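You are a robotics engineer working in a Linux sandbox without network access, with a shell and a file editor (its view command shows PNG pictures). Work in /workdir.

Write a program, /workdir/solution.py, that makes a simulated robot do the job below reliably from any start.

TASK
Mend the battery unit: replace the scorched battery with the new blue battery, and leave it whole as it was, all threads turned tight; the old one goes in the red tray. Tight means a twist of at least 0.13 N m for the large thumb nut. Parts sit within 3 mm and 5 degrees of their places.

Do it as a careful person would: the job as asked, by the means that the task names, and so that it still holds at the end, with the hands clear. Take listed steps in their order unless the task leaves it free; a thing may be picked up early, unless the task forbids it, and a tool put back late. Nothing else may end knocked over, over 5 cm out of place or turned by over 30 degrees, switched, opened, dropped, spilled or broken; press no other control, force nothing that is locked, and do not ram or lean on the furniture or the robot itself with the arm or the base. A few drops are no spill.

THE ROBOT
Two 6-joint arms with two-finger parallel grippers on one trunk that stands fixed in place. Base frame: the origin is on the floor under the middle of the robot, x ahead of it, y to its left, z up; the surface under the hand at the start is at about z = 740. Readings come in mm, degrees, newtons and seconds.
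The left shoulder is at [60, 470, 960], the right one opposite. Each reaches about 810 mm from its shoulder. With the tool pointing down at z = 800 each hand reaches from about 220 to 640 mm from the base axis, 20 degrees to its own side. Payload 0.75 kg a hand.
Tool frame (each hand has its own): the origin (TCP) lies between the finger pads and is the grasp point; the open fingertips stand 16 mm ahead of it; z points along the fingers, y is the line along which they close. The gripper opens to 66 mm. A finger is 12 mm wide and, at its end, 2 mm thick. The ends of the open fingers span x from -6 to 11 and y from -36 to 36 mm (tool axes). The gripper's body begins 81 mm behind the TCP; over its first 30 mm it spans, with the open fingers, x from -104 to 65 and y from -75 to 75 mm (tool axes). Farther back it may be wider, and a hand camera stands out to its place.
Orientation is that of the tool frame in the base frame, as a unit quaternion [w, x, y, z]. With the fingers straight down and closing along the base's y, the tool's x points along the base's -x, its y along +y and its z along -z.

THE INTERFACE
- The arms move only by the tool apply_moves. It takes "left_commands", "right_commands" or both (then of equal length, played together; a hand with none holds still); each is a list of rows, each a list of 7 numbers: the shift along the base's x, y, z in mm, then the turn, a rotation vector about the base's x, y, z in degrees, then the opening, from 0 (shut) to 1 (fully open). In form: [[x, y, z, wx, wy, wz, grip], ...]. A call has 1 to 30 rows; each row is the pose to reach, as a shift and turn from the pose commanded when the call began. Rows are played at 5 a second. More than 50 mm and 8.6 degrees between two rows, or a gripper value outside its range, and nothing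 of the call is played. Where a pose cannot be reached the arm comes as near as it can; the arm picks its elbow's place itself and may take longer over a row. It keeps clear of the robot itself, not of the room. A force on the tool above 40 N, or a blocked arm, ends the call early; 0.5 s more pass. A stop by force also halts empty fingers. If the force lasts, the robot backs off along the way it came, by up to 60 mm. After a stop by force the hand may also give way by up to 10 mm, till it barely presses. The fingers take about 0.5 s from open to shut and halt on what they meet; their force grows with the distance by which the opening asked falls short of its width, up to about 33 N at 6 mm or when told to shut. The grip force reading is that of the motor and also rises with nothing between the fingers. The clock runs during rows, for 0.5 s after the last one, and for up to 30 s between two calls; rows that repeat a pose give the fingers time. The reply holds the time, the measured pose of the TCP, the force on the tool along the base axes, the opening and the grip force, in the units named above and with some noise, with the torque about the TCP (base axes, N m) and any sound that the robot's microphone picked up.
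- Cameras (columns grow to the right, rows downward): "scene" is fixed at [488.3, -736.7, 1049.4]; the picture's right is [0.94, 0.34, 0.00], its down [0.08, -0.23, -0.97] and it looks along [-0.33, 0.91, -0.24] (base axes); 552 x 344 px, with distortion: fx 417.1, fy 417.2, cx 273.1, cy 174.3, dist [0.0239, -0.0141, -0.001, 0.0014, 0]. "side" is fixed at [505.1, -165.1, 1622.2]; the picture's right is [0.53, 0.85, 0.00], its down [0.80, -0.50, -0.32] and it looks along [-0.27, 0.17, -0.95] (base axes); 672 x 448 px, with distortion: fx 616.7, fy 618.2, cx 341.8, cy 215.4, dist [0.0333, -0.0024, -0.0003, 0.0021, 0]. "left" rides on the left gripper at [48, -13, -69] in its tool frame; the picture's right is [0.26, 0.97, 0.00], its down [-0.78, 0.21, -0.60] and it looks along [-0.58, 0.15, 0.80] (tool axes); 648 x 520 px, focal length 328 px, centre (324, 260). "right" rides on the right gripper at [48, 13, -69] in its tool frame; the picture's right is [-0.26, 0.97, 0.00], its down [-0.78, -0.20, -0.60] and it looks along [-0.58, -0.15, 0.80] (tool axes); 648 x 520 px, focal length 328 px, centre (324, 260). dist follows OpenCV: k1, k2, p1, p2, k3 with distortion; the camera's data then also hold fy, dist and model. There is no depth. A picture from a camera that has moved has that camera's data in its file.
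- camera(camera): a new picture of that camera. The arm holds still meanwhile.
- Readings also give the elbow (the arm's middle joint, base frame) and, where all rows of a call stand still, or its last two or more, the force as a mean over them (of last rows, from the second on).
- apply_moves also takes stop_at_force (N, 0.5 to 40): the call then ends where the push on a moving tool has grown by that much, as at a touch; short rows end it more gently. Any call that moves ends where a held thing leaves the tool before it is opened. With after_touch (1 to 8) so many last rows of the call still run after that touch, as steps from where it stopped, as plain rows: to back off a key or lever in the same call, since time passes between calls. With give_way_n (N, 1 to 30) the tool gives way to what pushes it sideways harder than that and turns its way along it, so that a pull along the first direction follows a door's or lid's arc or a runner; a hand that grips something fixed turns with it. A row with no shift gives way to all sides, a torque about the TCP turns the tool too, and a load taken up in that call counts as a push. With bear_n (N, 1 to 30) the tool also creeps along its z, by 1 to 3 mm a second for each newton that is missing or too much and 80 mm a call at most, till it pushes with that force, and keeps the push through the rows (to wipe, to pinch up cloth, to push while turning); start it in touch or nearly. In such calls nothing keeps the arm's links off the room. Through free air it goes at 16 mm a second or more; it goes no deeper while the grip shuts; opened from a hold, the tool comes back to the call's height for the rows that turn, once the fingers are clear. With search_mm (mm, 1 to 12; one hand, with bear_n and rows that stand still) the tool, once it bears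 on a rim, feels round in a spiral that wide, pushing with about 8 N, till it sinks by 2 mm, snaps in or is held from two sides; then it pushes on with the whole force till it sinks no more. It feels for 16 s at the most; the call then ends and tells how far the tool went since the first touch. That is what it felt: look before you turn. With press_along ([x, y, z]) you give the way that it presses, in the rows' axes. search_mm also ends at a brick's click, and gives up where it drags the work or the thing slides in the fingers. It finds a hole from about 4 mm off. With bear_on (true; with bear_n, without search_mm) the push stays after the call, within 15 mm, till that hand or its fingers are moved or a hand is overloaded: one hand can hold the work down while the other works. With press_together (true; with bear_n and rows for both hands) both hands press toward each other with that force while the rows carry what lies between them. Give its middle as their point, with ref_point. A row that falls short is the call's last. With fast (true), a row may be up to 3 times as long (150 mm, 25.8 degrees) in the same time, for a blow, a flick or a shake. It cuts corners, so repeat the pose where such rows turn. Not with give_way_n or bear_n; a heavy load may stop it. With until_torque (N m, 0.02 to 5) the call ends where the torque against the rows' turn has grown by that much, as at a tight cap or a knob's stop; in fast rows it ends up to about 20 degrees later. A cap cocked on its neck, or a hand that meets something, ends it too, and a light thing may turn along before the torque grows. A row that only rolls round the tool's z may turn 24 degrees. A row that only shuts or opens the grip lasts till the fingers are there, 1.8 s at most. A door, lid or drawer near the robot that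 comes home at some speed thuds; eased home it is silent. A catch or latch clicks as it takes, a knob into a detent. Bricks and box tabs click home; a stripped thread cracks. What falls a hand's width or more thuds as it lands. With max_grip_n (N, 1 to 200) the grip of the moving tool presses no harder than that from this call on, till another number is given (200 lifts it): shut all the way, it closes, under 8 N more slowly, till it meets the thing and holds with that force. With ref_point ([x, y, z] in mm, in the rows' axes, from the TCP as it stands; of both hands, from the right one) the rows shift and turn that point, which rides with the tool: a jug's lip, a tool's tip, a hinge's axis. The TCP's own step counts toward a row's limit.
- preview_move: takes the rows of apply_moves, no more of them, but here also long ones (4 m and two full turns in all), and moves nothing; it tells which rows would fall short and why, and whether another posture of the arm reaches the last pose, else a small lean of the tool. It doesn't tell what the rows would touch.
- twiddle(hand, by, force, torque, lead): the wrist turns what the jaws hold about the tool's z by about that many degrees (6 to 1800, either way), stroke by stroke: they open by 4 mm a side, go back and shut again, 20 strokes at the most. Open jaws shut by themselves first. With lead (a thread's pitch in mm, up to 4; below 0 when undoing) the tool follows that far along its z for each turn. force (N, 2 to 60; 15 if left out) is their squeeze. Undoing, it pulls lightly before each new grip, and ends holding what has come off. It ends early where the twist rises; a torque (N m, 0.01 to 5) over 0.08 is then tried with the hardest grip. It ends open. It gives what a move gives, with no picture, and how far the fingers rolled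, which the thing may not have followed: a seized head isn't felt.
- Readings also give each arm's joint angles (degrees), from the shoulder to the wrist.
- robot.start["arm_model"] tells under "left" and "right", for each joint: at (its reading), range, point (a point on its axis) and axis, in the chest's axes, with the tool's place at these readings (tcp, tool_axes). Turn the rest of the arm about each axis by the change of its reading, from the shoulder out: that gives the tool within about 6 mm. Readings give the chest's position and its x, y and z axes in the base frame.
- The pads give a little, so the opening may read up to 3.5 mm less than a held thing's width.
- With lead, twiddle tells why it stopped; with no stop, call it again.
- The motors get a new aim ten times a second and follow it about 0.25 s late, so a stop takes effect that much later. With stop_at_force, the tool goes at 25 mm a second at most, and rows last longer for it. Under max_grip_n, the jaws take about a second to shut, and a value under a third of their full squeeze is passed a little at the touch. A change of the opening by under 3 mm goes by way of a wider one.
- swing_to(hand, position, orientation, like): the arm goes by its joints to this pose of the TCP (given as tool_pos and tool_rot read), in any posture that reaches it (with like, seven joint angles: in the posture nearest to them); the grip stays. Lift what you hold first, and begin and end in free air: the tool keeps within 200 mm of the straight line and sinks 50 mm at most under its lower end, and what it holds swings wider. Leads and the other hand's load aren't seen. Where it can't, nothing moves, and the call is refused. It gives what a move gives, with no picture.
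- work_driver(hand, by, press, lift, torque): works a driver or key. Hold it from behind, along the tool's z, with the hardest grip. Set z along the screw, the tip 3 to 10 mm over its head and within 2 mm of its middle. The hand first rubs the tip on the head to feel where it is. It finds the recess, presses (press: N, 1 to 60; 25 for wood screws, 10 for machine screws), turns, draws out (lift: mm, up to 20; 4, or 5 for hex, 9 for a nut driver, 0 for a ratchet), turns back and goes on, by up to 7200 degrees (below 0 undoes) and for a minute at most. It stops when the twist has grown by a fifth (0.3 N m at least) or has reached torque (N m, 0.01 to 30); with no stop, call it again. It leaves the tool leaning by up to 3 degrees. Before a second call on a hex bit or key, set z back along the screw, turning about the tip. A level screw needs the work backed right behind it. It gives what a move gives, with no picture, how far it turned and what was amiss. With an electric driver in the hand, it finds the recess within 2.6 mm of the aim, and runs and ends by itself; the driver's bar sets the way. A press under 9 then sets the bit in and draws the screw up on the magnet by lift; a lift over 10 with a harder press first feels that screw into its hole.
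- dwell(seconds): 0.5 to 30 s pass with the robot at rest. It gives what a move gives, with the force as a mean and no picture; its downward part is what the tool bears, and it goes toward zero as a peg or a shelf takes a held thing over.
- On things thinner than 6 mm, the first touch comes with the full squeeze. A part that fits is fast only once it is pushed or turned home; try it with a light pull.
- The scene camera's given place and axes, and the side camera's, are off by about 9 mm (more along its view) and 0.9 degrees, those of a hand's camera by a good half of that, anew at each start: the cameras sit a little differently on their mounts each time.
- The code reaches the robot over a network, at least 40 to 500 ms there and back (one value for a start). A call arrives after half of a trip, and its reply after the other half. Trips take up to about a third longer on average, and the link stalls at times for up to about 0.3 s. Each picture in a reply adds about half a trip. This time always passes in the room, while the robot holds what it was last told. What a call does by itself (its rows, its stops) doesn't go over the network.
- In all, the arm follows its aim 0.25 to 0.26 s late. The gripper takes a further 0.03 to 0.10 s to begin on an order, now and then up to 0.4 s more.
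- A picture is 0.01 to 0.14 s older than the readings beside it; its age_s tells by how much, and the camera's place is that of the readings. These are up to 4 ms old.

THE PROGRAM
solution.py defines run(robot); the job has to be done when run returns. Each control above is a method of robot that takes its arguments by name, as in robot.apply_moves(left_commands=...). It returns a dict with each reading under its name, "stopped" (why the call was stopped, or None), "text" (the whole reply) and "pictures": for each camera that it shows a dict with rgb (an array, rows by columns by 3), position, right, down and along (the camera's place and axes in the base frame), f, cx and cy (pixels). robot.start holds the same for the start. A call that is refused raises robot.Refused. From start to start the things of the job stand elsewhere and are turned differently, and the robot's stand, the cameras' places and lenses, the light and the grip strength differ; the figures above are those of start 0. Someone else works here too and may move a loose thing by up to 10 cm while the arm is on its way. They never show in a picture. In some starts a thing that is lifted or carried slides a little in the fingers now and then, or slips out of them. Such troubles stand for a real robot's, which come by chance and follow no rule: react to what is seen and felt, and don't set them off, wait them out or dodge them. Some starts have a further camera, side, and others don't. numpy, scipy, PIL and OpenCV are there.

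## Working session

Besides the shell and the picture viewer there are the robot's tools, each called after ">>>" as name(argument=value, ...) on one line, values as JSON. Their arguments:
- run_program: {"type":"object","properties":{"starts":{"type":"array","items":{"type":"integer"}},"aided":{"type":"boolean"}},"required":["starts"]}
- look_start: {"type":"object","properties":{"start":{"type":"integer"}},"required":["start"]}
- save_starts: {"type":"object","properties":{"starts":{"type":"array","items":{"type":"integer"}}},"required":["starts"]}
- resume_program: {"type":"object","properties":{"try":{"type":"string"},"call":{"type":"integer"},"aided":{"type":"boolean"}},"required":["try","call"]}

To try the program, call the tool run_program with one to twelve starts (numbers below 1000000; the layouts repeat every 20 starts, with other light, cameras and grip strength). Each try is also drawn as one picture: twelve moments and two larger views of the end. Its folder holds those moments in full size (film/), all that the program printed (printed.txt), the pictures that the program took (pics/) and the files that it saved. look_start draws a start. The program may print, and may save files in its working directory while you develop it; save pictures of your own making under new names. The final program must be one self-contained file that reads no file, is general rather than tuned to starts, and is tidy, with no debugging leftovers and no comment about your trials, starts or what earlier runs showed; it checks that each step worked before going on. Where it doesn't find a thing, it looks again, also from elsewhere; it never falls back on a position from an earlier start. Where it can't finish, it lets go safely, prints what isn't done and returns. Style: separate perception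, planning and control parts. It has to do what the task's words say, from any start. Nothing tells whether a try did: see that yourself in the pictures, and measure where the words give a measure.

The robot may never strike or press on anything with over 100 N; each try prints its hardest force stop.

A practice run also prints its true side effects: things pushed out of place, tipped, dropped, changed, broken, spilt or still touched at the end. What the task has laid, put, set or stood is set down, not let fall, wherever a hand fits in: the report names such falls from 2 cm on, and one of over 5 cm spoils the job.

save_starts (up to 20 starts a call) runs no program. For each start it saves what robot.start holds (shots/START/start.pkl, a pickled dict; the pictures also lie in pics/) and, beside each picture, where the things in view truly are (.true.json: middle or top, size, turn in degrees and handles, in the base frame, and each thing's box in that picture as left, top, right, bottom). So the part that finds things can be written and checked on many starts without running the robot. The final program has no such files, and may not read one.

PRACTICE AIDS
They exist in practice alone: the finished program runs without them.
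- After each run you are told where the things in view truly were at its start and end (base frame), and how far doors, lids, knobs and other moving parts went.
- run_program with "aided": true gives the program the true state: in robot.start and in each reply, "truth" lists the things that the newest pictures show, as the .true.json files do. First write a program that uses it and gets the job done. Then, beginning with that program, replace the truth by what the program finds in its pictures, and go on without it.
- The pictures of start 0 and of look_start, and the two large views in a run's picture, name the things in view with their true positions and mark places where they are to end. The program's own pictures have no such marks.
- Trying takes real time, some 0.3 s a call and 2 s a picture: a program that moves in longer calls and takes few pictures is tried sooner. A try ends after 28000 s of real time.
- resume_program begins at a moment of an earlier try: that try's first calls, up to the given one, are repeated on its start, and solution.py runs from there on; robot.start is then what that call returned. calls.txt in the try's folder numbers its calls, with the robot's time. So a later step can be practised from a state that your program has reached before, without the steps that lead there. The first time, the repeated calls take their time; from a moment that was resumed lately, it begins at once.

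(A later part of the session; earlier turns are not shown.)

```bash
cd /workdir; cat src/e_models.py src/h_plan.py; cat tests/debug.py tests/s1.py tools/sh.sh tools/build.py
```

```text
# ======================================================================================
# Perception: models of the parts and of the fingers
# ======================================================================================

def finger_corner(side, gap, back, near, outer):
    """A corner of a finger's cross-section, so far back from its tip."""
    y = gap / 2 + (TIP_THICKNESS + FLARE_OUTER * back if outer else FLARE_INNER * back)
    return np.array([TIP_X[near] + FLARE_X[near] * back, side * y, TIP_Z - back])


def finger_outline(gap):
    parts = []
    for side in (-1, 1):
        corner = lambda back, near, outer: finger_corner(side, gap, back, near, outer)
        parts += [line_outline(corner(2, 1, 1), corner(32, 1, 1), (1, 0.2 * side, 0), "dark"),
                  line_outline(corner(2, 0, 0), corner(50, 0, 0), (-1, -side, 0), "dark"),
                  line_outline(corner(0, 0, 0) + (1, 0, 0), corner(0, 1, 0) - (1, 0, 0),
                               (0, -side, 0.3), "dark", spacing=1.0)]
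    return Outline.joined(parts)


def finger_solids(gap):
    solids = []
    for side in (-1, 1):
        blade = [finger_corner(side, gap, back, near, outer)
                 for back in (0, 60) for near in (0, 1) for outer in (0, 1)]
        knuckle = [(x, side * (gap / 2 + y), z) for y in (3, 24)
                   for x, z in ((15, -22), (28, -42), (33, -62), (-20, -22), (-25, -62))]
        solids += [Solid.hull(blade), Solid.hull(knuckle)]
    return solids


def case_outline(eye):
    middle = np.array([0, 0, DECK - CASE_HALF[2]])
    parts = [box_outline(eye - middle, CASE_HALF, CASE_ROUNDING, "dark", foot_trust=0.0).placed(pose(middle))]
    for side in (-1, 1):
        parts.append(rectangle_outline(np.array([0, side * POCKET_Y, DECK]), POCKET_HALF, "dark", 0.3))
    return Outline.joined(parts)


def battery_outline(eye, tone):
    parts = [box_outline(eye, BATTERY_HALF, BATTERY_ROUNDING, tone, foot_trust=0.3)]
    if eye[2] > BATTERY_HALF[2]:
        parts.append(rectangle_outline(np.array([0, 0, BATTERY_HALF[2]]), LABEL_HALF, "light"))
    return Outline.joined(parts)


def bar_outline(eye):
    parts = [box_outline(eye, BAR_HALF, 0.0, "yellow", foot_trust=0.7)]
    top = BAR_HALF[2] * np.sign(eye[2])
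    for y, radius in ((-PIN_Y, BAR_END_HOLE), (0, BAR_HOLE), (PIN_Y, BAR_END_HOLE)):
        parts.append(ring_outline(np.array([0, y, top]), radius, -np.array(TONES["yellow"]), count=10))
    return Outline.joined(parts)


def tray_outline(eye):
    return box_outline(eye, TRAY_HALF, 1.0, "red", foot_trust=0.3)


def nut_outline(eye):
    top = np.array([0, 0, NUT_HALF_HEIGHT * np.sign(eye[2])])
    return Outline.joined([ring_outline(top, NUT_RIM, "metal", count=48),
                           ring_outline(top, NUT_HOLE, "metal", count=16)])


def shows_nut(view, seen):
    """Whether the picture has the nut's plain, colourless face around a darker hole at this pose
    in the camera's frame."""
    rings = [ring_outline(np.array([0, 0, NUT_HALF_HEIGHT]), radius, "metal", count=24).points
             for radius in (1.2, 5.5, 7.5, 9.5)]
    colours = view.sample(view.project(carry(seen, rings)))
    level = np.log(colours.max(2) + 0.1)
    saturation = 1 - (colours.min(2) + 0.1) / (colours.max(2) + 0.1)
    return (saturation[1:].mean() < 0.2 and np.abs(np.diff(level[1:], axis=0)).mean() < 0.16
            and np.percentile(level[1], 25) - np.median(level[0]) > 0.18)


def calibrate_mount(view, mount, gap):
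    """The camera's place on the hand, from the outline of the open fingers."""
    outline = finger_outline(gap)
    seen = outline.placed(inverse(mount))
    normals = image_normals(view, seen)[1]
    across, deep = np.arange(-10, 10.1, 1.0), np.arange(-18, 18.1, 1.5)
    shifts = np.stack(np.meshgrid(across, across, deep), -1).reshape(-1, 3)
    pixels = view.project(seen.points - shifts[:, None])
    image = cv2.GaussianBlur(np.log(view.rgb.max(2) + 0.1), (0, 0), 1.5)
    contrast = view.sample(pixels + 3 * normals, image) - view.sample(pixels - 3 * normals, image)
    best = shifts[(np.clip(contrast, 0, 0.8) * view.contains(pixels)).mean(1).argmax()]
    mount = mount @ pose(best)
    fit = align(view, mount, outline.placed, mount, np.diag(np.square([4, 4, 6, 0.35, 0.35, 0.35])), (6, 4, 3, 2))
    return mount @ inverse(nudged(np.eye(4), fit.step)), fit


# Seen from above, a part is a set of bands: each has, or lacks, a colour between two distances
# from the part's contour (below 0 is inside).  What it stands in the way with is a set of blocks.
Band = namedtuple("Band", "colour sign inner outer")
Block = namedtuple("Block", "centre half top")


class Part:
    """A thing of the job.  While a hand holds it, its pose follows that hand."""

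    def __init__(self, name, half, outline, solid, bands, blocks=None, rounding=0.0):
        self.name, self.half, self.rounding = name, np.array(half, float), rounding
        self.outline, self.solid, self.bands = outline, solid, bands
        self.blocks = blocks or [Block((0, 0), self.half[:2], self.half[2])]
        self.rest = None         # where it was seen last
        self.known = False       # it is believed to be there still
        self.mounted = False     # it is a part of the unit
        self.perched = False     # it lies on other parts, at a height and slant that must be seen
        self.holder, self.in_hand = None, None
        self.sits_well = False   # it was last seen about square in the fingers

    @property
    def pose(self):
        return self.rest if self.holder is None else self.holder.tool @ self.in_hand

    def put(self, p, mounted=False, perched=False):
        self.rest, self.known, self.mounted, self.perched, self.holder = p, True, mounted, perched, None

    def attach(self, arm):
        self.in_hand = inverse(arm.tool) @ self.pose
        self.in_hand[1, 3] = 0.0
        self.holder, self.mounted, self.perched = arm, False, False

    def lose(self):
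        self.rest, self.known, self.mounted, self.holder = self.pose, False, False, None


def case_part():
    body = Solid.box(CASE_HALF).placed(pose((0, 0, DECK - CASE_HALF[2])))
    blocks = [Block((0, 0), CASE_HALF[:2], DECK), Block((0, 0), np.full(2, STUD_RADIUS), STUD_TOP)]
    blocks += [Block((0, y), np.full(2, PIN_RADIUS), PIN_TOP) for y in (-PIN_Y, PIN_Y)]
    return Part("case", CASE_HALF, case_outline, body, [Band("dark", 1, -99, -3), Band("dark", -1, 10, 18)], blocks)


def battery_part(name, colour):
    ball = unit([(x, y, z) for x in (-1, 0, 1) for y in (-1, 0, 1) for z in (-1, 0, 1) if x or y or z])
    solid = Solid(ball, np.abs(ball) @ (BATTERY_HALF - BATTERY_ROUNDING) + BATTERY_ROUNDING)
    bands = [Band(colour, 1, -7, -1), Band("pale" if colour == "blue" else colour, 1, -99, -9), Band(colour, -1, 7, 14)]
    return Part(name, BATTERY_HALF, lambda eye: battery_outline(eye, colour), solid, bands, rounding=BATTERY_ROUNDING)


def bar_part():
    return Part("clamp bar", BAR_HALF, bar_outline, Solid.box(BAR_HALF),
                [Band("yellow", 1, -99, -1), Band("yellow", -1, 5, 12)])


def nut_part():
    hole = NUT_HOLE - NUT_RADIUS
    bands = [Band("edge", 1, -1.5, 1), Band("edge", 1, hole - 1, hole + 1), Band("edge", -1, 6, 10)]
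    return Part("thumb nut", (NUT_RADIUS, NUT_RADIUS, NUT_HALF_HEIGHT), nut_outline,
                Solid.disc(NUT_RADIUS, NUT_HALF_HEIGHT), bands, rounding=NUT_RADIUS)


def tray_part():
    (x, y, z), wall = TRAY_HALF, TRAY_WALL / 2
    floor = Solid.box((x, y, wall)).placed(pose((0, 0, wall - z)))
    blocks = [Block((0, 0), TRAY_HALF[:2], TRAY_WALL - z)]
    for sign in (-1, 1):
        blocks += [Block((sign * (x - wall), 0), np.array([wall, y]), z),
                   Block((0, sign * (y - wall)), np.array([x, wall]), z)]
    return Part("red tray", TRAY_HALF, tray_outline, floor, [Band("red", 1, -99, -3), Band("red", -1, 10, 20)], blocks)


# ======================================================================================
# Planning: which hand takes a part how, and where it sets it down
# ======================================================================================

Grip = namedtuple("Grip", "width opening poses")    # poses: of the tool, in the part's frame
Goals = namedtuple("Goals", "poses costs")          # poses that a part may end in
Move = namedtuple("Move", "cost arm grasp goal")


def turned(p, yaws):
    return np.array([p @ level_pose(0, 0, 0, yaw) for yaw in yaws])


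class Planner:
    """Costs are in mm of detour that would be worth making to avoid something."""

    RELAY, STRETCHED, BLOCKED = 250.0, 500.0, 2000.0
    CLEARANCE = 9.0

    def __init__(self, scene, bench, arms):
        self.scene, self.bench, self.arms = scene, bench, arms

    def grip(self, part):
        """A battery is taken near one end, where the finger passes the stud."""
        if part is self.scene.nut:
            return Grip(22.4, 44.0, [hand_pose((0, 0, 13), yaw) for yaw in range(0, 360, 45)])
        if part is self.scene.bar:
            return Grip(27.4, 42.0, [hand_pose((0, 0, 12.5), yaw) @ pose((-3, 0, 0)) for yaw in (-90, 90)])
        height, opening = (TIP_Z, 46.0) if part.mounted else (13.0, 49.0)
        return Grip(36.3, opening, [hand_pose((0, 0, height), yaw) @ pose((-19, 0, 0)) for yaw in (0, 180)])

    def _fingertips(self, part):
        y = self.grip(part).opening / 2 + TIP_THICKNESS
        return np.array([(x, side * y, TIP_Z) for x in TIP_X for side in (-1, 1)])

    def _cost(self, arm, part, tools):
        """How ill each of these tool poses suits the arm when it works on the part."""
        def placed(points):
            return np.einsum("nij,pj->npi", tools[:, :3, :3], points) + tools[:, None, :3, 3]

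        spare, roll = arm.spare_reach(tools), np.abs(arm.roll_at(tools))
        corners, tips = placed(HAND_CORNERS), placed(self._fingertips(part))
        on_platform = ((corners[..., 0] < PLATFORM_FRONT + 15) & (corners[..., 2] < PLATFORM_TOP + 15)).any(1)
        blocked = (BENCH + self.scene.tops(tips, 2.0, skip=part) > tips[..., 2] + 5).any(1)
        cost = (2 * np.maximum(50 - spare, 0) + self.STRETCHED * (spare < 20) + self.BLOCKED * (blocked | (spare < 2))
                + 0.5 * np.maximum(roll - 120, 0) + 20 * self.bench.cluttered(corners).sum(1))
        return np.where((spare < -15) | (roll > 163) | on_platform, np.inf, cost)

    def seat(self, part):
        poses = turned(self.scene.seat(part), range(0, 360, 90 if part is self.scene.nut else 180))
        return Goals(poses, np.zeros(len(poses)))

    def tray(self):
        """In the middle of the tray, and lengthwise if the arm can."""
        yaws = np.arange(0, 360, 15)
        middle = self.scene.tray.pose @ pose((0, 0, TRAY_WALL - TRAY_HALF[2] + BATTERY_HALF[2]))
        return Goals(turned(middle, yaws), 0.5 * np.abs(wrap(yaws, 180)))

    def _footprints(self, part, poses):
        """Points under the part, and under the fingers that open beside it, for each pose."""
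        body = plan_grid((0, 0), part.half, part.half[:2].min() - 0.01, 0.0).reshape(-1, 3)
        ends = part.half * [(x, y, 0) for x in (-1, 1) for y in (-1, 1)]
        points = np.concatenate([body, ends] + [carry(grasp, self._fingertips(part)) for grasp in self.grip(part).poses[:4]])
        return np.einsum("nij,pj->npi", poses[:, :3, :3], points) + poses[:, None, :3, 3]

    def room(self, part, poses):
        return self.bench.room(self._footprints(part, poses), skip=part).min(1)

    def parking(self, part, onward):
        """Free places on the bench from which some hand can take the part on to its goals."""
        scene = self.scene
        places = plan_grid(scene.case.pose[:2, 3], (220, 340), 10.0, BENCH + part.half[2]).reshape(-1, 3)
        places = places[self.bench.room(places, skip=part) > part.half[:2].min() + 8]
        yaws = yaw_of(part.pose) + np.arange(0, 360, 90 if part is scene.nut else 30)
        poses = np.tile(turned(np.eye(4), yaws), (len(places), 1, 1))
        poses[:, :3, 3] = np.repeat(places, len(yaws), 0)
        room = self.room(part, poses)
        poses, room = poses[room > 8], room[room > 8]
        costs = 0.4 * np.linalg.norm(poses[:, :2, 3] - scene.case.pose[:2, 3], axis=1) + 4 * np.maximum(26 - room, 0)
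        if part in (scene.nut, scene.bar):    # leave free what both hands reach
            tools = np.tile(hand_pose((0, 0, 0)), (*self._footprints(part, poses).shape[:2], 1, 1))
            tools[..., :3, 3] = self._footprints(part, poses)
            costs += 120 * np.all([arm.spare_reach(tools) > 20 for arm in self.arms], 0).mean(1)
        costs += np.min([self._cost(arm, part, poses @ grasp)
                         + (self._cost(arm, part, onward.poses @ grasp) + onward.costs).min()
                         for arm in self.arms for grasp in self.grip(part).poses[::len(self.grip(part).poses) // 2]], 0)
        return Goals(poses[np.isfinite(costs)], costs[np.isfinite(costs)])

    def choose(self, part, goals):
        """The best way to bring the part to one of the goals; its cost is infinite if there is none."""
        if part.holder:
            ways = [(part.holder, inverse(part.in_hand), 0.0)]
        else:
            ways = [(arm, grasp, self._cost(arm, part, (part.pose @ grasp)[None])[0])
                    for arm in self.arms for grasp in self.grip(part).poses]
        best = Move(np.inf, None, None, None)
        for arm, grasp, first in ways:
            if first < best.cost and len(goals.poses):
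                tools = goals.poses @ grasp
                rolling = np.abs(arm.roll_at(tools) - arm.roll_at(part.pose @ grasp))
                costs = first + goals.costs + self._cost(arm, part, tools) + 0.15 * rolling
                if costs.min() < best.cost:
                    best = Move(costs.min(), arm, grasp, goals.poses[costs.argmin()])
        return best

    def next_move(self, part, goals):
        """The first move toward the goals, and whether it only hands the part on by way of the bench."""
        direct = self.choose(part, goals)
        if direct.cost > self.RELAY:
            relay = self.choose(part, self.parking(part, goals))
            if relay.cost + self.RELAY < direct.cost:
                return relay, True
        return direct, False

    def route(self, part, goal):
        """Tool poses that carry the held part to above the goal, no higher than need be."""
        start, radius = part.pose, length(part.half[:2])
        places = np.linspace(start[:2, 3], goal[:2, 3], int(length(goal[:2, 3] - start[:2, 3]) / 22) + 2)
        tops = np.maximum(self.scene.tops(places, radius + 22, skip=part), 2 * TRAY_HALF[2])
        tops = np.where(self.bench.cluttered(places) > 0.2, np.maximum(tops, STUD_TOP), tops)
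        if abs(wrap(yaw_of(goal) - yaw_of(start))) > 30:
            tops[0] = max(tops[0], STUD_TOP)
        heights = BENCH + tops + self.CLEARANCE + part.half[2]
        poses = [raised(start, heights[0] - start[2, 3])]
        poses += [pose((*place, z), goal[:3, :3]) for place, z in zip(places, heights)]
        return [p @ inverse(part.in_hand) for p in poses]

    def viewpoints(self, arm, wide):
        """High places on the arm's own side; from each the camera sees a strip across the bench."""
        side = np.sign(arm.kinematics.shoulder[1])
        places = ((260, 340), (380, 340), (500, 300)) if wide else ((230, 140), (330, 140), (430, 140))
        return [arm.within_reach(hand_pose((x, side * y, BENCH + 350)), 30) for x, y in places]

    def resting_place(self, arm):
        return 300.0, 330.0 * np.sign(arm.kinematics.shoulder[1]), BENCH + 260
import pickle,builtins
NOTES=[]
def _fmt(a):
    if isinstance(a,(float,np.floating)): return '%.2f'%a
    if isinstance(a,tuple): return '('+' '.join(map(_fmt,a))+')'
    return str(a)
def note(*a): NOTES.append(' '.join(map(_fmt,a)))
def print(*a): note('!!',*a); builtins.print(*a)
_PK=('rest','known','mounted','perched','in_hand','sits_well'); _AK=('mount','error','sag','lead','aim','grip')
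def snapshot(job):
    r=job.hands.rig.robot; h=job.hands
    S=dict(start={k:v for k,v in getattr(job,'first',r.start).items() if k!='pictures'},arms=[{k:getattr(a,k) for k in _AK} for a in job.arms],
        parts=[({k:getattr(p,k) for k in _PK},p.holder and p.holder.side) for p in job.scene.parts],bare=h.bench.bare,clutter=h.bench.clutter,
        resting=[a.side for a in h.resting],calibrated=[a.side for a in h.calibrated],surveyed=h.surveyed,cov=job.scene.registration.covariance)
    pickle.dump(S,open('snap_%d.pkl'%(len(r.log)-1),'wb'))
def restore(robot,f):
    S=pickle.load(open(f,'rb')); now=robot.start; robot.start=S['start']; job=Job(robot); job.first=S['start']; h=job.hands; h.rig.readings=now
    A={a.side:a for a in job.arms}
    for a,d in zip(job.arms,S['arms']): a.__dict__.update(d)
    for p,(d,s) in zip(job.scene.parts,S['parts']): p.__dict__.update(d); p.holder=A.get(s)
    h.bench.bare,h.bench.clutter,h.surveyed=S['bare'],S['clutter'],S['surveyed']; h.resting={A[s] for s in S['resting']}; h.calibrated={A[s] for s in S['calibrated']}
    job.scene.registration.covariance=S['cov']; job.scene.registration.looked_from={a:a.tool for a in job.arms}
    return job
def run(robot):
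    job=restore(robot,'/workdir/runs/023_start1/snap_169.pkl'); h=job.hands; sc=job.scene; part=sc.bar
    move=job.fetch(part,job.planner.seat(part)); arm=move.arm
    yaw=180.0*round(yaw_of(inverse(sc.seat(part))@move.goal)/180)
    for d,force,w in (((2,0),4,4),((0,-2),4,4),((-2,1.5),4,4),((1,2.5),8,4),((-1,-1),2,3),((2.5,-2),2,5)):
        h.line_up(arm,yaw,17)
        h.press(arm,sc.seat(part)@pose((*d,0))@inverse(sc.seat(part))@h.over_seat(part,yaw,16))
        print('before',d,sc.off_seat(part,part.pose))
        t0=h.rig.readings['time_s']
        r=h.rig.call('apply_moves',**{arm.side+'_commands':[[0,0,0,0,0,0,0]]*3},bear_n=force,search_mm=w)
        print('  ',round(r['time_s']-t0,1),r['stopped'],'|',[l for l in r['text'].splitlines() if not l.startswith(('left','right','chest','time','truth'))][:3])
        arm.aim,arm.lead=arm.joints+arm.sag,np.zeros(6)
        print('   after',sc.off_seat(part,part.pose),arm.reading('wrist_force'))
        s=h.look(arm,sc.case); print('   seen',sc.off_seat(part,part.pose),part.in_hand[:3,3],tilt_of(part.in_hand),[(t['centre'],t['yaw']) for t in h.rig.robot.log[-1][2]['truth'] if 'case' in t['name'] or 'clamp' in t['name']])
        h.press(arm,raised(arm.tool,26-h._height(part)),stride=3)
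#!/bin/bash
# sh.sh run [pattern]: short notes
grep -v "^    fit\|^look\|candidate\|^grip\|^mount\|nut z" /workdir/runs/$1/notes.txt | cut -c1-170 | awk '{ if ($1=="rise"||$1=="twist") {printf "%s;", $0; n=1} else {if(n)print ""; n=0; print} }' | sed 's/;rise/;/g; s/;twist/;/g'
"""build.py [test file]: solution.py = src + debug helpers (+ test);  build.py final: src alone, without #dbg"""
import sys,glob,re
s=''.join(open(f).read() for f in sorted(glob.glob('/workdir/src/*.py')))
if sys.argv[1:]==['final']:
    s=''.join(l for l in s.splitlines(True) if '#dbg' not in l)
else:
    s+='\n\n'+open('/workdir/tests/debug.py').read()
    if sys.argv[1:]: s+='\n\n'+open(sys.argv[1]).read()
    s+='''

_run=run
def run(robot):
    import sys; sys.path.insert(0,'/workdir/tools')
    from rec import Rec
    np.set_printoptions(precision=2,suppress=True,linewidth=200)
    r=Rec(robot)
    try: _run(r)
    finally: r.save(); open('notes.txt','w').write('\\n'.join(NOTES)+'\\n')
'''
open('/workdir/solution.py','w').write(s)
```

```bash
cd /workdir; for r in 023_start1 023_start4 023_start19; do echo "#### $r"; tools/sh.sh $r; done
```

```text
#### 023_start1
== look over the bench 0 call 0 t 0.00
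== take off the thumb nut 0 call 17 t 26.00
rise 0.36; 0.71; 1.57; 2.49; 3.04; 3.74; 4.67;
pull 5.97
pull seen 6.00
in hand [-2.73  0.54 16.32] [ 1.05 -0.35] 21.50
park thumb nut [-100.   80.    6.] -89.99 624.79
down thumb nut -3.35
== take off the clamp bar 0 call 93 t 186.80
at clamp bar [ 0.98  0.58 -0.73  0.07  0.25 -0.13]
in hand [ 2.54 -0.05 10.83] [-0.9   1.65] 27.40
park clamp bar [-70. 190.   5.] -0.42 153.63
down clamp bar 0.10
== lay the scorched battery in the tray 0 call 109 t 220.70
fetch scorched battery right False 14 roll 127.00
at scorched battery [-0.02  0.36  1.18 -0.35  0.25  0.18]
in hand [18.3  -0.03 17.26] [0.11 0.4 ] 36.30
down scorched battery 0.07
== put in the new battery 0 call 129 t 265.70
fetch new battery left True 69 roll -39.00
at new battery [-0.45  0.26 -0.86 -0.14 -0.14  0.03]
in hand [18.35  0.18 12.37] [ 0.25 -0.48] 36.30
park new battery [-110.     0.     9.5] 103.30 69.18
down new battery -0.30
fetch new battery right False 23 roll 39.00
at new battery [ 0.21 -0.69 -0.55  0.    0.08  0.03]
in hand [18.67 -0.01 12.02] [-0.22  0.04] 36.30
line up [ 0.03  0.37  0.87 -0.08  0.12  0.1 ]
pass 9.60 ([-0.32 -0.74  4.61] 0.24 -0.00)
home 3.99 ([ 0.2  -0.37  4.63] 0.27 -0.36)
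seated ([-0.03 -0.03 -0.3 ] 0.28 0.01)
== put on the clamp bar 0 call 169 t 354.10
fetch clamp bar left False 75 roll 132.00
at clamp bar [-0.35  0.99  0.64  0.04 -0.11  0.02]
in hand [ 2.98  0.09 13.5 ] [-0.14  0.14] 27.40
line up [-0.75  0.45 -1.07 -0.39  0.59  0.15]
pass 17.00 ([ 1.1  -1.58 16.38] 0.10 0.16)
pass 17.00 ([ 0.79 -4.34 16.4 ] 0.88 0.08)
pass 17.00 ([ 2.07 -6.86 16.59] 1.49 0.10)
line up [0.1  0.12 2.1  0.11 0.07 0.15]
pass 17.00 ([ 1.1  -0.82 16.65] 0.54 -0.17)
pass 17.00 ([ 1.4  -4.69 16.68] 1.33 -0.14)
pass 17.00 ([ 3.09 -9.34 16.99] 2.73 -0.32)
line up [-0.61  1.3  -2.45  0.33  0.27  0.09]
pass 17.00 ([-0.71  1.06  7.79] 0.68 -0.01)
pass 8.00 ([0.46 1.48 1.04] 0.37 0.11)
home 0.00 ([ 0.9   1.17 -0.16] 0.29 0.09)
seated ([0.2  0.65 0.44] 1.06 0.11)
== put on the thumb nut 0 call 221 t 464.00
fetch thumb nut left False 564 roll -34.00
at thumb nut [ 0.26 -0.94 -0.39  0.1  -0.    0.26]
in hand [ 0.45 -0.13 12.31] [ 0.09 -0.18] 22.90
line up [ 0.34 -0.22 -0.09  0.05 -0.1  -0.1 ]
on stud [-1.04  0.88  5.62]
pull 0.10
== turn the thumb nut tight 0 call 245 t 523.30
rise 4.84; 4.76; 4.41; 3.57; 2.79; 2.33; 1.64; 1.59; 1.26;
!! Trying to turn the thumb nut tight: the wrist was stopped while it turned the thumb nut.
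== turn the thumb nut tight 1 call 324 t 676.40
rise 1.05; 153 0.28 0.30 22.60; 146 0.18 0.23 22.20; 140 0.13 0.15 21.10; 134 0.18 0.21 20.70; 128 0.18 0.24 20.70; 124 0.42 0.52 20.40; 1.35; 1.32; 152 0.32 0.34 21.80; 145 0.10 0.10 21.10; 139 0.13 0.10 20.40; 133 0.15 0.20 20.00; 128 0.25 0.20 19.60; 124 0.67 0.65 19.20; 1.52; 1.37; 153 0.37 0.41 22.20; 146 0.29 0.30 22.60; 1.01;
!! The thumb nut is tight at about 0.33 N m.
!! The battery unit is mended.
#### 023_start4
== look over the bench 0 call 0 t 0.00
== take off the thumb nut 0 call 17 t 23.90
rise 0.13; 0.79; 1.40; 2.29; 3.13; 3.91; 4.65;
pull 7.83
pull seen 7.82
in hand [-2.04 -0.27 15.35] [ 1.91 -0.32] 22.80
park thumb nut [-110.  -40.    6.] -90.18 627.53
down thumb nut -2.62
== take off the clamp bar 0 call 94 t 172.30
at clamp bar [-0.47  0.57  0.98  0.01  0.09 -0.14]
in hand [ 2.49 -0.11 12.58] [ 0.01 -0.34] 27.20
park clamp bar [-110. -160.    5.] -0.44 150.40
down clamp bar -1.17
== lay the scorched battery in the tray 0 call 110 t 200.40
fetch scorched battery right False 13 roll 134.00
at scorched battery [-0.65 -0.05  0.94 -0.13 -0.03 -0.05]
in hand [19.17 -0.29 17.3 ] [0.53 0.48] 36.00
down scorched battery -0.20
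== put in the new battery 0 call 128 t 233.20
fetch new battery left True 93 roll -116.00
at new battery [ 0.11 -0.39 -0.36 -0.3   0.03 -0.11]
in hand [18.96  0.02 12.26] [-0.36  0.36] 36.00
park new battery [-110.    30.     9.5] 2.56 92.96
down new battery 1.80
fetch new battery right False 10 roll 123.00
at new battery [-0.17 -0.6  -1.03 -0.11  0.15  0.15]
in hand [19.09 -0.04 11.65] [ 0.15 -0.3 ] 36.00
line up [-0.1  -0.17  0.35 -0.14  0.1   0.21]
pass 9.60 ([0.24 0.41 5.06] 0.14 -0.25)
home 4.59 ([0.47 0.61 4.98] 0.21 0.05)
seated ([ 0.    0.12 -0.2 ] 0.27 0.17)
== put on the clamp bar 0 call 176 t 328.90
fetch clamp bar right False 84 roll -133.00
at clamp bar [-0.3   0.5   0.    0.09 -0.2   0.  ]
in hand [ 3.48 -0.21 12.26] [0.42 0.3 ] 27.20
line up [ 1.18  0.68  1.63  0.11 -0.48 -0.17]
pass 17.00 ([-0.36 -0.45  8.9 ] 0.14 0.00)
pass 8.00 ([-0.66 -0.98  0.32] 0.32 -0.10)
home 0.00 ([ 0.1  -0.46 -0.21] 0.08 -0.10)
seated ([-0.09 -0.81 -0.44] 0.12 -0.06)
== put on the thumb nut 0 call 204 t 382.60
fetch thumb nut right False 566 roll 37.00
at thumb nut [ 0.57  0.18  0.26 -0.07  0.01 -0.  ]
in hand [-2.31  0.16 13.08] [0.14 0.06] 21.10
line up [ 0.64  0.42  3.01  0.13 -0.37 -0.12]
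on stud [-0.71 -0.56  4.51]
pull 0.03
== turn the thumb nut tight 0 call 236 t 446.80
rise 4.74; 4.31; 3.71; 3.25; 2.50; 1.66; 1.18; 151 0.11 0.25 21.80; 144 0.05 0.11 20.70; 130 0.10 0.24 19.40; 126 0.47 0.50 19.00; 0.62;
!! The thumb nut is tight at about 0.47 N m.
!! The battery unit is mended.
#### 023_start19
== look over the bench 0 call 0 t 0.00
== take off the thumb nut 0 call 17 t 26.60
rise 0.20; 0.68; 1.60; 2.26; 2.95; 3.66; 4.31;
pull 1.49
rise 4.37;
pull 1.30
rise 4.63;
pull 6.63
pull seen 6.69
in hand [-2.09  0.01 13.19] [ 1.32 -0.43] 21.40
park thumb nut [-110.   40.    6.] -90.00 59.25
down thumb nut -1.02
== take off the clamp bar 0 call 115 t 229.30
at clamp bar [ 0.06  0.65 -1.04 -0.01  0.28  0.03]
in hand [ 1.89 -0.07 11.19] [ 0.02 -0.22] 27.40
park clamp bar [  0. 170.   5.] 59.91 74.68
down clamp bar -0.14
== lay the scorched battery in the tray 0 call 132 t 266.30
fetch scorched battery left True 71 roll -127.00
at scorched battery [-0.97  0.9   0.9   0.14  0.18 -0.15]
in hand [20.36  0.08 16.93] [-0.58 -0.07] 36.20
park scorched battery [-110.   -50.     9.5] 89.58 74.97
down scorched battery -0.64
fetch scorched battery right False 15 roll 26.00
at scorched battery [ 0.11  0.35 -0.38  0.18  0.09  0.21]
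in hand [18.96  0.04 11.66] [-0.17 -0.33] 36.20
down scorched battery -0.44
== put in the new battery 0 call 168 t 347.60
fetch new battery left False 19 roll -24.00
at new battery [ 1.   -0.82  0.18 -0.09  0.17  0.3 ]
in hand [20.3  -0.02 13.  ] [-0.1  0.1] 36.20
line up [-0.43 -0.34  0.57 -0.88  0.35  0.02]
pass 9.60 ([ 0.15 -0.47  3.63] 0.33 -0.08)
home 3.03 ([ 0.39 -0.64  3.46] 0.15 -0.08)
seated ([-0.06 -0.07 -0.07] 0.12 0.13)
== put on the clamp bar 0 call 198 t 408.60
fetch clamp bar left False 7 roll 4.00
at clamp bar [ 0.17 -0.12 -0.05 -0.07 -0.21  0.31]
in hand [ 3.22 -0.05 12.24] [-0.13  0.34] 27.40
line up [ 0.44  0.04 -0.34 -0.07  0.21  0.07]
pass 17.00 ([ 0.17 -0.48 11.21] 0.14 0.06)
pass 8.00 ([-0.25  0.08  1.2 ] 0.03 -0.00)
home 0.00 ([ 0.29 -0.38 -0.05] 0.28 -0.10)
seated ([ 0.01 -0.39  0.21] 0.33 0.04)
== put on the thumb nut 0 call 223 t 459.50
fetch thumb nut left False 1 roll -33.00
at thumb nut [ 0.34 -0.35  0.06 -0.13 -0.07  0.03]
in hand [ 0.22  0.19 12.98] [0.07 0.19] 22.80
line up [ 1.12 -1.29  1.44 -0.24 -0.33 -0.11]
line up [ 0.41 -0.6   0.57 -0.14 -0.23  0.08]
on stud [ 0.28 -1.14  4.69]
pull 0.18
== turn the thumb nut tight 0 call 259 t 534.40
rise 4.88; 4.32; 3.80; 3.37; 2.65; 1.89; 1.41; 152 0.30 0.29 21.60; 146 0.31 0.35 21.80; 0.82;
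!! The thumb nut is tight at about 0.31 N m.
!! The battery unit is mended.
```

```bash
cd /workdir; cat src/a_geometry.py src/b_shapes.py src/d_fit.py; cat tools/rec.py tools/ed.py tools/drift.py
```

```text
"""Mend the battery unit: take off the thumb nut and the clamp bar, swap the scorched battery
for the new one, then put the bar back and turn the nut tight.

Lengths are in mm and angles in degrees; a pose is a 4 x 4 matrix.  The arms are soft and their
readings are some degrees off, so every grasp and every fit is aimed with the hand's own camera.
"""
from collections import namedtuple
from functools import cached_property

import cv2
import numpy as np
from scipy.spatial import ConvexHull
from scipy.spatial.transform import Rotation


# ======================================================================================
# Geometry
# ======================================================================================

def turn(vector):
    """Rotation matrix of a rotation vector."""
    return cv2.Rodrigues(np.radians(np.array(vector, float)))[0]


def turn_vector(matrix):
    return Rotation.from_matrix(matrix[:3, :3]).as_rotvec(degrees=True)


def pose(position=(0, 0, 0), rotation=np.eye(3)):
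    result = np.eye(4)
    result[:3, :3], result[:3, 3] = rotation, position
    return result


def level_pose(x, y, z, yaw=0.0):
    return pose((x, y, z), turn((0, 0, yaw)))


def hand_pose(position, yaw=0.0):
    """The tool pointing straight down; at yaw 0 it closes along y with its camera toward -x."""
    return pose(position, turn((0, 0, yaw)) @ np.diag([-1.0, 1.0, -1.0]))


def inverse(p):
    return np.linalg.inv(p)


def carry(p, points):
    """Points of the frame p, in the frame that p is given in."""
    return np.asarray(points, float) @ p[:3, :3].T + p[:3, 3]


def nudged(p, step):
    """The pose after a shift and a turn (six numbers) along its own axes."""
    return p @ pose(step[:3], turn(step[3:]))


def offset(start, end):
    """The step that takes start to end by nudged()."""
    between = inverse(start) @ end
    return np.r_[between[:3, 3], turn_vector(between)]


def moved(p, step):
    """The pose after a shift and a turn about its origin along the outer axes."""
    return pose(p[:3, 3] + step[:3], turn(step[3:]) @ p[:3, :3])


def motion(start, end):
    """The step that takes start to end by moved()."""
    return np.r_[end[:3, 3] - start[:3, 3], turn_vector(end[:3, :3] @ start[:3, :3].T)]


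def raised(p, height):
    return pose((0, 0, height)) @ p


def yaw_of(p):
    return np.degrees(np.arctan2(p[1, 0], p[0, 0]))


def tilt_of(p):
    """Angle between the frame's z and the vertical line."""
    return np.degrees(np.arccos(min(1.0, abs(p[2, 2]))))


def unit(vectors):
    vectors = np.asarray(vectors, float)
    return vectors / np.maximum(np.linalg.norm(vectors, axis=-1, keepdims=True), 1e-9)


def length(vector):
    return float(np.linalg.norm(vector))


def wrap(angle, period=360.0):
    return (angle + period / 2) % period - period / 2


def ramp(values, start, end):
    """0 at start and before it, 1 at end and beyond it."""
    return np.clip((values - start) / (end - start), 0, 1)


def plan_grid(centre, half, step, z):
    """Level points around the centre: rows along x, columns along y."""
    xs, ys = (centre[k] + np.arange(-(half[k] // step), half[k] // step + 1) * step for k in (0, 1))
    return np.stack([*np.meshgrid(xs, ys, indexing="ij"), np.full((len(xs), len(ys)), z)], -1)


def outside(p, points, half, rounding=0.0):
    """Seen from above, how far the points lie outside a rounded rectangle in the frame p."""
    local = np.abs((points[..., :2] - p[:2, 3]) @ turn((0, 0, yaw_of(p)))[:2, :2]) - half[:2] + rounding
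    x, y = local[..., 0], local[..., 1]
    return np.hypot(np.maximum(x, 0), np.maximum(y, 0)) + np.minimum(np.maximum(x, y), 0) - rounding


# ======================================================================================
# What the parts and the hands measure
# ======================================================================================

BENCH = 740.0

# The case's frame lies on the bench under the stud, y along the bar.
CASE_HALF = np.array([50.05, 76.15, 11.8])
CASE_ROUNDING = 1.6
DECK = 23.6
CASE_SCREW = np.array([44.0, 70.0, 24.5])
POCKET_Y = 34.0
POCKET_HALF = np.array([34.8, 19.3])
POCKET_FLOOR = 14.0
STUD_TOP, STUD_RADIUS = 50.0, 3.0
PIN_Y, PIN_TOP, PIN_RADIUS = 66.0, 41.0, 2.0

# The frames of the loose parts lie in their middles.
BATTERY_HALF = np.array([34.0, 18.5, 9.5])
BATTERY_ROUNDING = 6.1
LABEL_HALF = np.array([25.2, 11.1])
BAR_HALF = np.array([14.0, 74.0, 5.0])
BAR_HOLE, BAR_END_HOLE = 3.5, 2.85
NUT_RADIUS, NUT_RIM, NUT_HALF_HEIGHT, NUT_HOLE = 12.0, 11.7, 6.0, 3.0
THREAD_PITCH, THREAD_LENGTH = 0.8, 5.0
TRAY_HALF = np.array([62.5, 52.5, 13.0])
TRAY_WALL = 4.0

# A finger's tip in the tool frame, and how the finger widens behind it, per mm.
TIP_Z, TIP_X, TIP_THICKNESS = 16.0, (-1.17, 8.56), 2.17
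FLARE_X, FLARE_INNER, FLARE_OUTER = (-0.36, 0.205), 0.1, 0.432
FULL_GAP = 66.0

# The lowest corners of the hand's camera and body in the tool frame, and the robot's own platform.
HAND_CORNERS = np.array([(80, -25, -55), (80, 25, -55), (50, 0, -55), (55, -60, -81), (55, 60, -81),
                         (0, -75, -81), (0, 75, -81), (-60, -60, -81), (-60, 60, -81),
                         (-104, -30, -81), (-104, 30, -81), (-75, 0, -81)], float)
PLATFORM_FRONT, PLATFORM_TOP = 170.0, 835.0


class Solid:
    """A convex body, given by its faces; it hides what lies behind it."""

    def __init__(self, normals, distances):
        self.normals, self.distances = unit(normals), np.array(distances, float)

    @staticmethod
    def box(half):
        return Solid(np.r_[np.eye(3), -np.eye(3)], np.r_[half, half])

    @staticmethod
    def disc(radius, half_height):
        rim = ring_outline(np.zeros(3), 1.0, "dark", count=12).out
        return Solid(np.r_[rim, [(0, 0, 1), (0, 0, -1)]], [radius] * 12 + [half_height] * 2)

    @staticmethod
    def hull(points):
        faces = ConvexHull(points).equations
        return Solid(faces[:, :3], -faces[:, 3])

    def placed(self, p):
        normals = self.normals @ p[:3, :3].T
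        return Solid(normals, self.distances + normals @ p[:3, 3])

    def hides(self, eye, points, margin=0.8):
        room = self.distances + margin - self.normals @ eye
        rate = (points - eye) @ self.normals.T
        crossing = room / np.where(np.abs(rate) < 1e-9, 1e-9, rate)
        enters = np.where(rate < 0, crossing, 0.0).max(1)
        leaves = np.where(rate >= 0, crossing, 1.0).min(1)
        return np.maximum(enters, 0.0) < np.minimum(leaves, 1.0)


def in_sight(outline, eye, solids):
    seen = np.ones(len(outline), bool)
    for solid in solids:
        seen &= ~solid.hides(eye, outline.points)
    return outline[seen]


# What align() finds.  step: how the pivot has to be nudged; spread: the covariance of that step;
# support: the share of the visible outline that lies on edges; points: how many of its points do;
# surprise: by how many standard deviations the step exceeds what was expected.
Fit = namedtuple("Fit", "step spread support points surprise")


def align(view, camera, outline_from, pivot, doubt, reaches, start=np.zeros(6)):
    """Move a model until its outline lies on the picture's edges.

    outline_from(shift) gives the visible outline of the model when moved by shift.  The model moves
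    and turns about the pivot; doubt is the covariance of that step.  Edges are sought ever more
    closely, by the reaches in pixels."""
    prior = np.linalg.inv(doubt)
    step, to_camera = start, inverse(camera)
    for reach in reaches:
        frame = nudged(pivot, step)
        outline = outline_from(frame @ inverse(pivot)).placed(to_camera)
        outline = outline[(outline.points[:, 2] > 20) & view.contains(view.project(outline.points), 4)]
        if len(outline) < 5:
            return Fit(np.zeros(6), doubt, 0.0, 0, 0.0)
        pixels, normals = image_normals(view, outline)
        distance, clarity = find_edges(view, pixels, normals, outline.tone, reach)
        targets = pixels + distance[:, None] * normals
        local = carry(inverse(to_camera @ frame), outline.points)

        def misses(trial):
            seen = view.project(carry(to_camera @ nudged(pivot, trial), local))
            return ((seen - targets) * normals).sum(1)

        miss = misses(step)
        slope = np.stack([(misses(step + 0.01 * e) - miss) / 0.01 for e in np.eye(6)], 1)
        for scale in np.geomspace(reach, max(0.6, reach / 4), 5):
            weight = 0.5 * clarity * outline.trust / (1 + (miss / scale) ** 2) ** 2
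            information = slope.T @ (slope * weight[:, None]) + prior
            step = step - np.linalg.solve(information, slope.T @ (weight * miss) + prior @ step)
            miss = misses(step)
    on_edge = (np.abs(miss) < 1.2) & (clarity > 0.3)
    return Fit(step, np.linalg.inv(information), float(outline.trust @ on_edge / outline.trust.sum()),
               int(on_edge.sum()), float(np.sqrt(step @ prior @ step)))


def likely_steps(view, camera, outline, pivot, span, count=3):
    """Try an outline all over a span (across, up and round) of the pivot; returns the steps that
    lay it best on the picture's edges."""
    to_camera = inverse(camera)
    seen = outline.placed(to_camera)
    outline = outline[(seen.points[:, 2] > 20) & view.contains(view.project(seen.points), -30)]
    outline = outline[::len(outline) // 150 + 1]
    if len(outline) < 10:
        return []
    seen, local = outline.placed(to_camera), carry(inverse(pivot), outline.points)
    normals = image_normals(view, seen)[1]
    size = 4.5 * np.median(seen.points[:, 2]) / view.focal[0]
    across, up, round_ = (np.arange(-count, count + 1) * size * stride for count, stride
                          in zip(np.minimum(span // (size * np.array([1, 2.5, 1.4])), (15, 2, 5)), (1, 2.5, 1.4)))
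    slides = np.stack(np.meshgrid(across, across, [0.0]), -1).reshape(-1, 3)
    trials = np.array([(0, 0, z, 0, 0, yaw) for z in up for yaw in round_])
    scores = np.zeros((len(trials), len(slides)))
    for k, trial in enumerate(trials):
        pixels = view.project(carry(to_camera @ pivot, carry(nudged(np.eye(4), trial), local) + slides[:, None]))
        inner, outer = (view.sample(pixels + side * normals, view.smooth) for side in (-3.5, 3.5))
        contrast = fall_in_tone(inner - outer, outline.tone) / (np.maximum(inner, outer).max(2) + 0.3)
        scores[k] = (np.clip(contrast / 0.2, -0.5, 1) * view.contains(pixels)) @ outline.trust
    steps = []
    for _ in range(count):
        k, s = np.unravel_index(scores.argmax(), scores.shape)
        steps.append(trials[k] + np.r_[slides[s], 0, 0, 0])
        scores[:, np.linalg.norm(slides - slides[s], axis=1) < 3 * size] = -np.inf
    return steps


def best_fit(view, camera, outline_from, pivot, doubt):
    """align() from where the model is expected and, unless that fits well, from other likely starts."""
    fits = [align(view, camera, outline_from, pivot, doubt, (10, 6, 4, 3, 2))]
    if fits[0].support < 0.85:
        deviation = np.sqrt(np.diag(doubt))
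        span = 3 * np.array([deviation[:2].max() + 1, deviation[2], deviation[5]])
        fits += [align(view, camera, outline_from, pivot, doubt, (6, 4, 3, 2), step)
                 for step in likely_steps(view, camera, outline_from(np.eye(4)), pivot, span)]
    return max(fits, key=lambda fit: fit.points * fit.support - fit.surprise ** 2)
import pickle
class Rec:
    """Development wrapper: records every call and reply."""
    def __init__(s, robot):
        s._r=robot; s.start=robot.start; s.Refused=robot.Refused; s.log=[('start',{},robot.start)]
    def __getattr__(s, name):
        f=getattr(s._r,name)
        def call(**k):
            r=f(**k); s.log.append((name,k,r)); return r
        return call
    def save(s):
        import copy
        out=[]
        for n,k,r in s.log:
            r=dict(r)
            if r.get('pictures'): r['pictures']={c:{a:b for a,b in p.items() if a!='rgb'} for c,p in r['pictures'].items()}
            out.append((n,k,r))
        pickle.dump(out,open('log.pkl','wb'))
def sub(f,a,b):
    f='/workdir/src/'+f if '/' not in f else f
    s=open(f).read(); assert s.count(a)==1,(f,a,s.count(a)); open(f,'w').write(s.replace(a,b))
def between(f,a,b,new):
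    f='/workdir/src/'+f if '/' not in f else f
    s=open(f).read(); assert s.count(a)==1,(f,a,s.count(a)); i=s.index(a); j=s.index(b,i) if b else len(s); open(f,'w').write(s[:i]+new+s[j:])
from dev import *
L=pickle.load(open(sys.argv[1]+'/log.pkl','rb')); prev=None
for i,(n,k,r) in enumerate(L):
    t=[t for t in r.get('truth') or [] if t['name']=='battery unit case' and 'centre' in t]
    if t and n=='camera':
        c=np.r_[t[0]['centre'][:2],t[0]['yaw']]
        if prev is not None and np.abs(c-prev).max()>0.7: print(i,c-prev,end=' ')
        prev=c
print()
```

```bash
cd /workdir; grep -l until_torque tests/* runs/*/printed.txt 2>/dev/null; ls runs; ls tests; tools/sh.sh 021_start0 | tail -8; for r in 022_start*; do echo; done; for r in runs/022*; do tools/sh.sh $(basename $r) | grep -A3 "nut tight" | tail -4; done
```

```text
002_start0
003_start0
004_start0
004_start20
005_start4
005_start5
006_start5
007_start4
007_start5
008_start4
008_start5
009_start4
010_start0
011_start0
012_start0
012_start5
013_start0
013_start5
014_start0
015_start0
015_start4
016_start0
017_start0
018_start0
019_start0
020_start0
021_start0
022_start1
022_start19
022_start4
022_start5
023_start1
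023_start19
023_start4
024_start1
common.py
debug.py
s1.py
survey.py
t1.py
t2.py
t3.py
t4.py
t5.py
t6.py
t7.py
t8.py
t9.py
in hand [-1.6   0.67 12.49] [ 0.17 -0.23] 22.80
line up [-0.68 -0.57 -1.39 -0.29 -0.36 -0.03]
on stud [-0.59  1.99  1.91]
pull 0.30
== turn the thumb nut tight 0 call 240 t 507.90
rise 3.53; 2.91; 2.41; 1.85; 0.84; 145 0.08 -0.01 21.30; 138 0.07 0.00 21.30; 131 0.12 0.04 21.30; 124 0.10 -0.01 21.30; 117 0.08 0.05 21.30; 110 0.07 0.06 21.30; 103 0.08 0.04 21.30; 96 0.05 0.04 21.30; 89 0.08 0.10 21.30; 82 0.12 0.03 21.30; 75 0.08 0.06 21.30; 68 0.07 0.06 21.30; 61 0.07 0.03 21.30; 54 0.07 0.07 21.30; 40 0.05 0.03 21.30; 33 0.08 -0.01 21.30; 19 0.05 0.05 21.30; 12 0.08 0.04 21.30; 5 0.12 0.06 21.30; -2 0.05 0.04 21.30; -9 0.07 0.04 21.30; -16 0.05 0.04 21.30; -23 0.08 0.07 21.30; -30 0.05 0.06 21.30; -37 0.07 -0.01 21.30; -44 0.07 0.04 21.30; -51 0.08 0.09 21.30; -58 0.08 0.06 21.30; -65 0.05 0.03 21.30; -72 0.05 0.06 21.30; -79 0.07 0.05 21.30; -93 0.08 0.08 21.30; -107 0.13 0.09 21.30; -114 0.07 0.00 21.30; -121 0.07 0.04 21.30; -128 0.07 0.02 21.30; -135 0.12 0.08 21.30; -142 0.05 -0.01 21.30; -149 0.13 0.06 21.30; -170 0.05 0.01 21.30; 0.14; 145 0.07 0.03 22.80; 125 0.09 0.04 22.80; 118 0.07 0.04 22.80; 104 0.09 0.05 22.80; 97 0.09 0.07 22.80; 90 0.07 0.04 22.80; 83 0.12 0.00 22.80; 76 0.07 -0.01 22.80; 69 0.07 0.07 22.80; 62 0.10 0.05 22.80; 55 0.07 0.07 22.80; 48 0.05 0.06 22.60; 41 0.07 0.08 22.60; 34 0.10 0.02 22.60; 26 0.05 0.07 22.60; 20 0.07 0.02 22.60; 13 0.09 0.03 22.60; 6 0.09 0.03 22.60; -8 0.09 0.04 22.60; -22 0.09 0.07 22.60; -29 0.09 0.07 22.60; -36 0.09 0.05 22.60; -43 0.17 0.12 22.60; -64 0.15 0.11 21.30; -71 0.17 0.18 21.30; -78 0.20 0.26 21.30; -84 0.31 0.30 21.30; -0.01;
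!! The thumb nut is tight at about 0.31 N m.
!! The battery unit is mended.

!! Not done: put on the clamp bar; put on the thumb nut; turn the thumb nut tight.
== turn the thumb nut tight 5 call 362 t 765.60
fetch thumb nut left False 86 roll -130.00
!! Trying to turn the thumb nut tight: the thumb nut has been moved.
!! Not done: turn the thumb nut tight.
!! Not done: put on the clamp bar; put on the thumb nut; turn the thumb nut tight.
== turn the thumb nut tight 0 call 270 t 586.80
rise 4.40; 3.95; 3.36; 2.70; 2.23; 1.19; -89 0.10 0.14 21.10; -96 0.05 0.11 21.10; -110 0.22 0.27 21.10; -116 0.24 0.33 21.10; -121 0.25 0.39 21.10; -127 0.29 0.37 21.40; 0.96;
!! The thumb nut is tight at about 0.29 N m.
!! The battery unit is mended.
```

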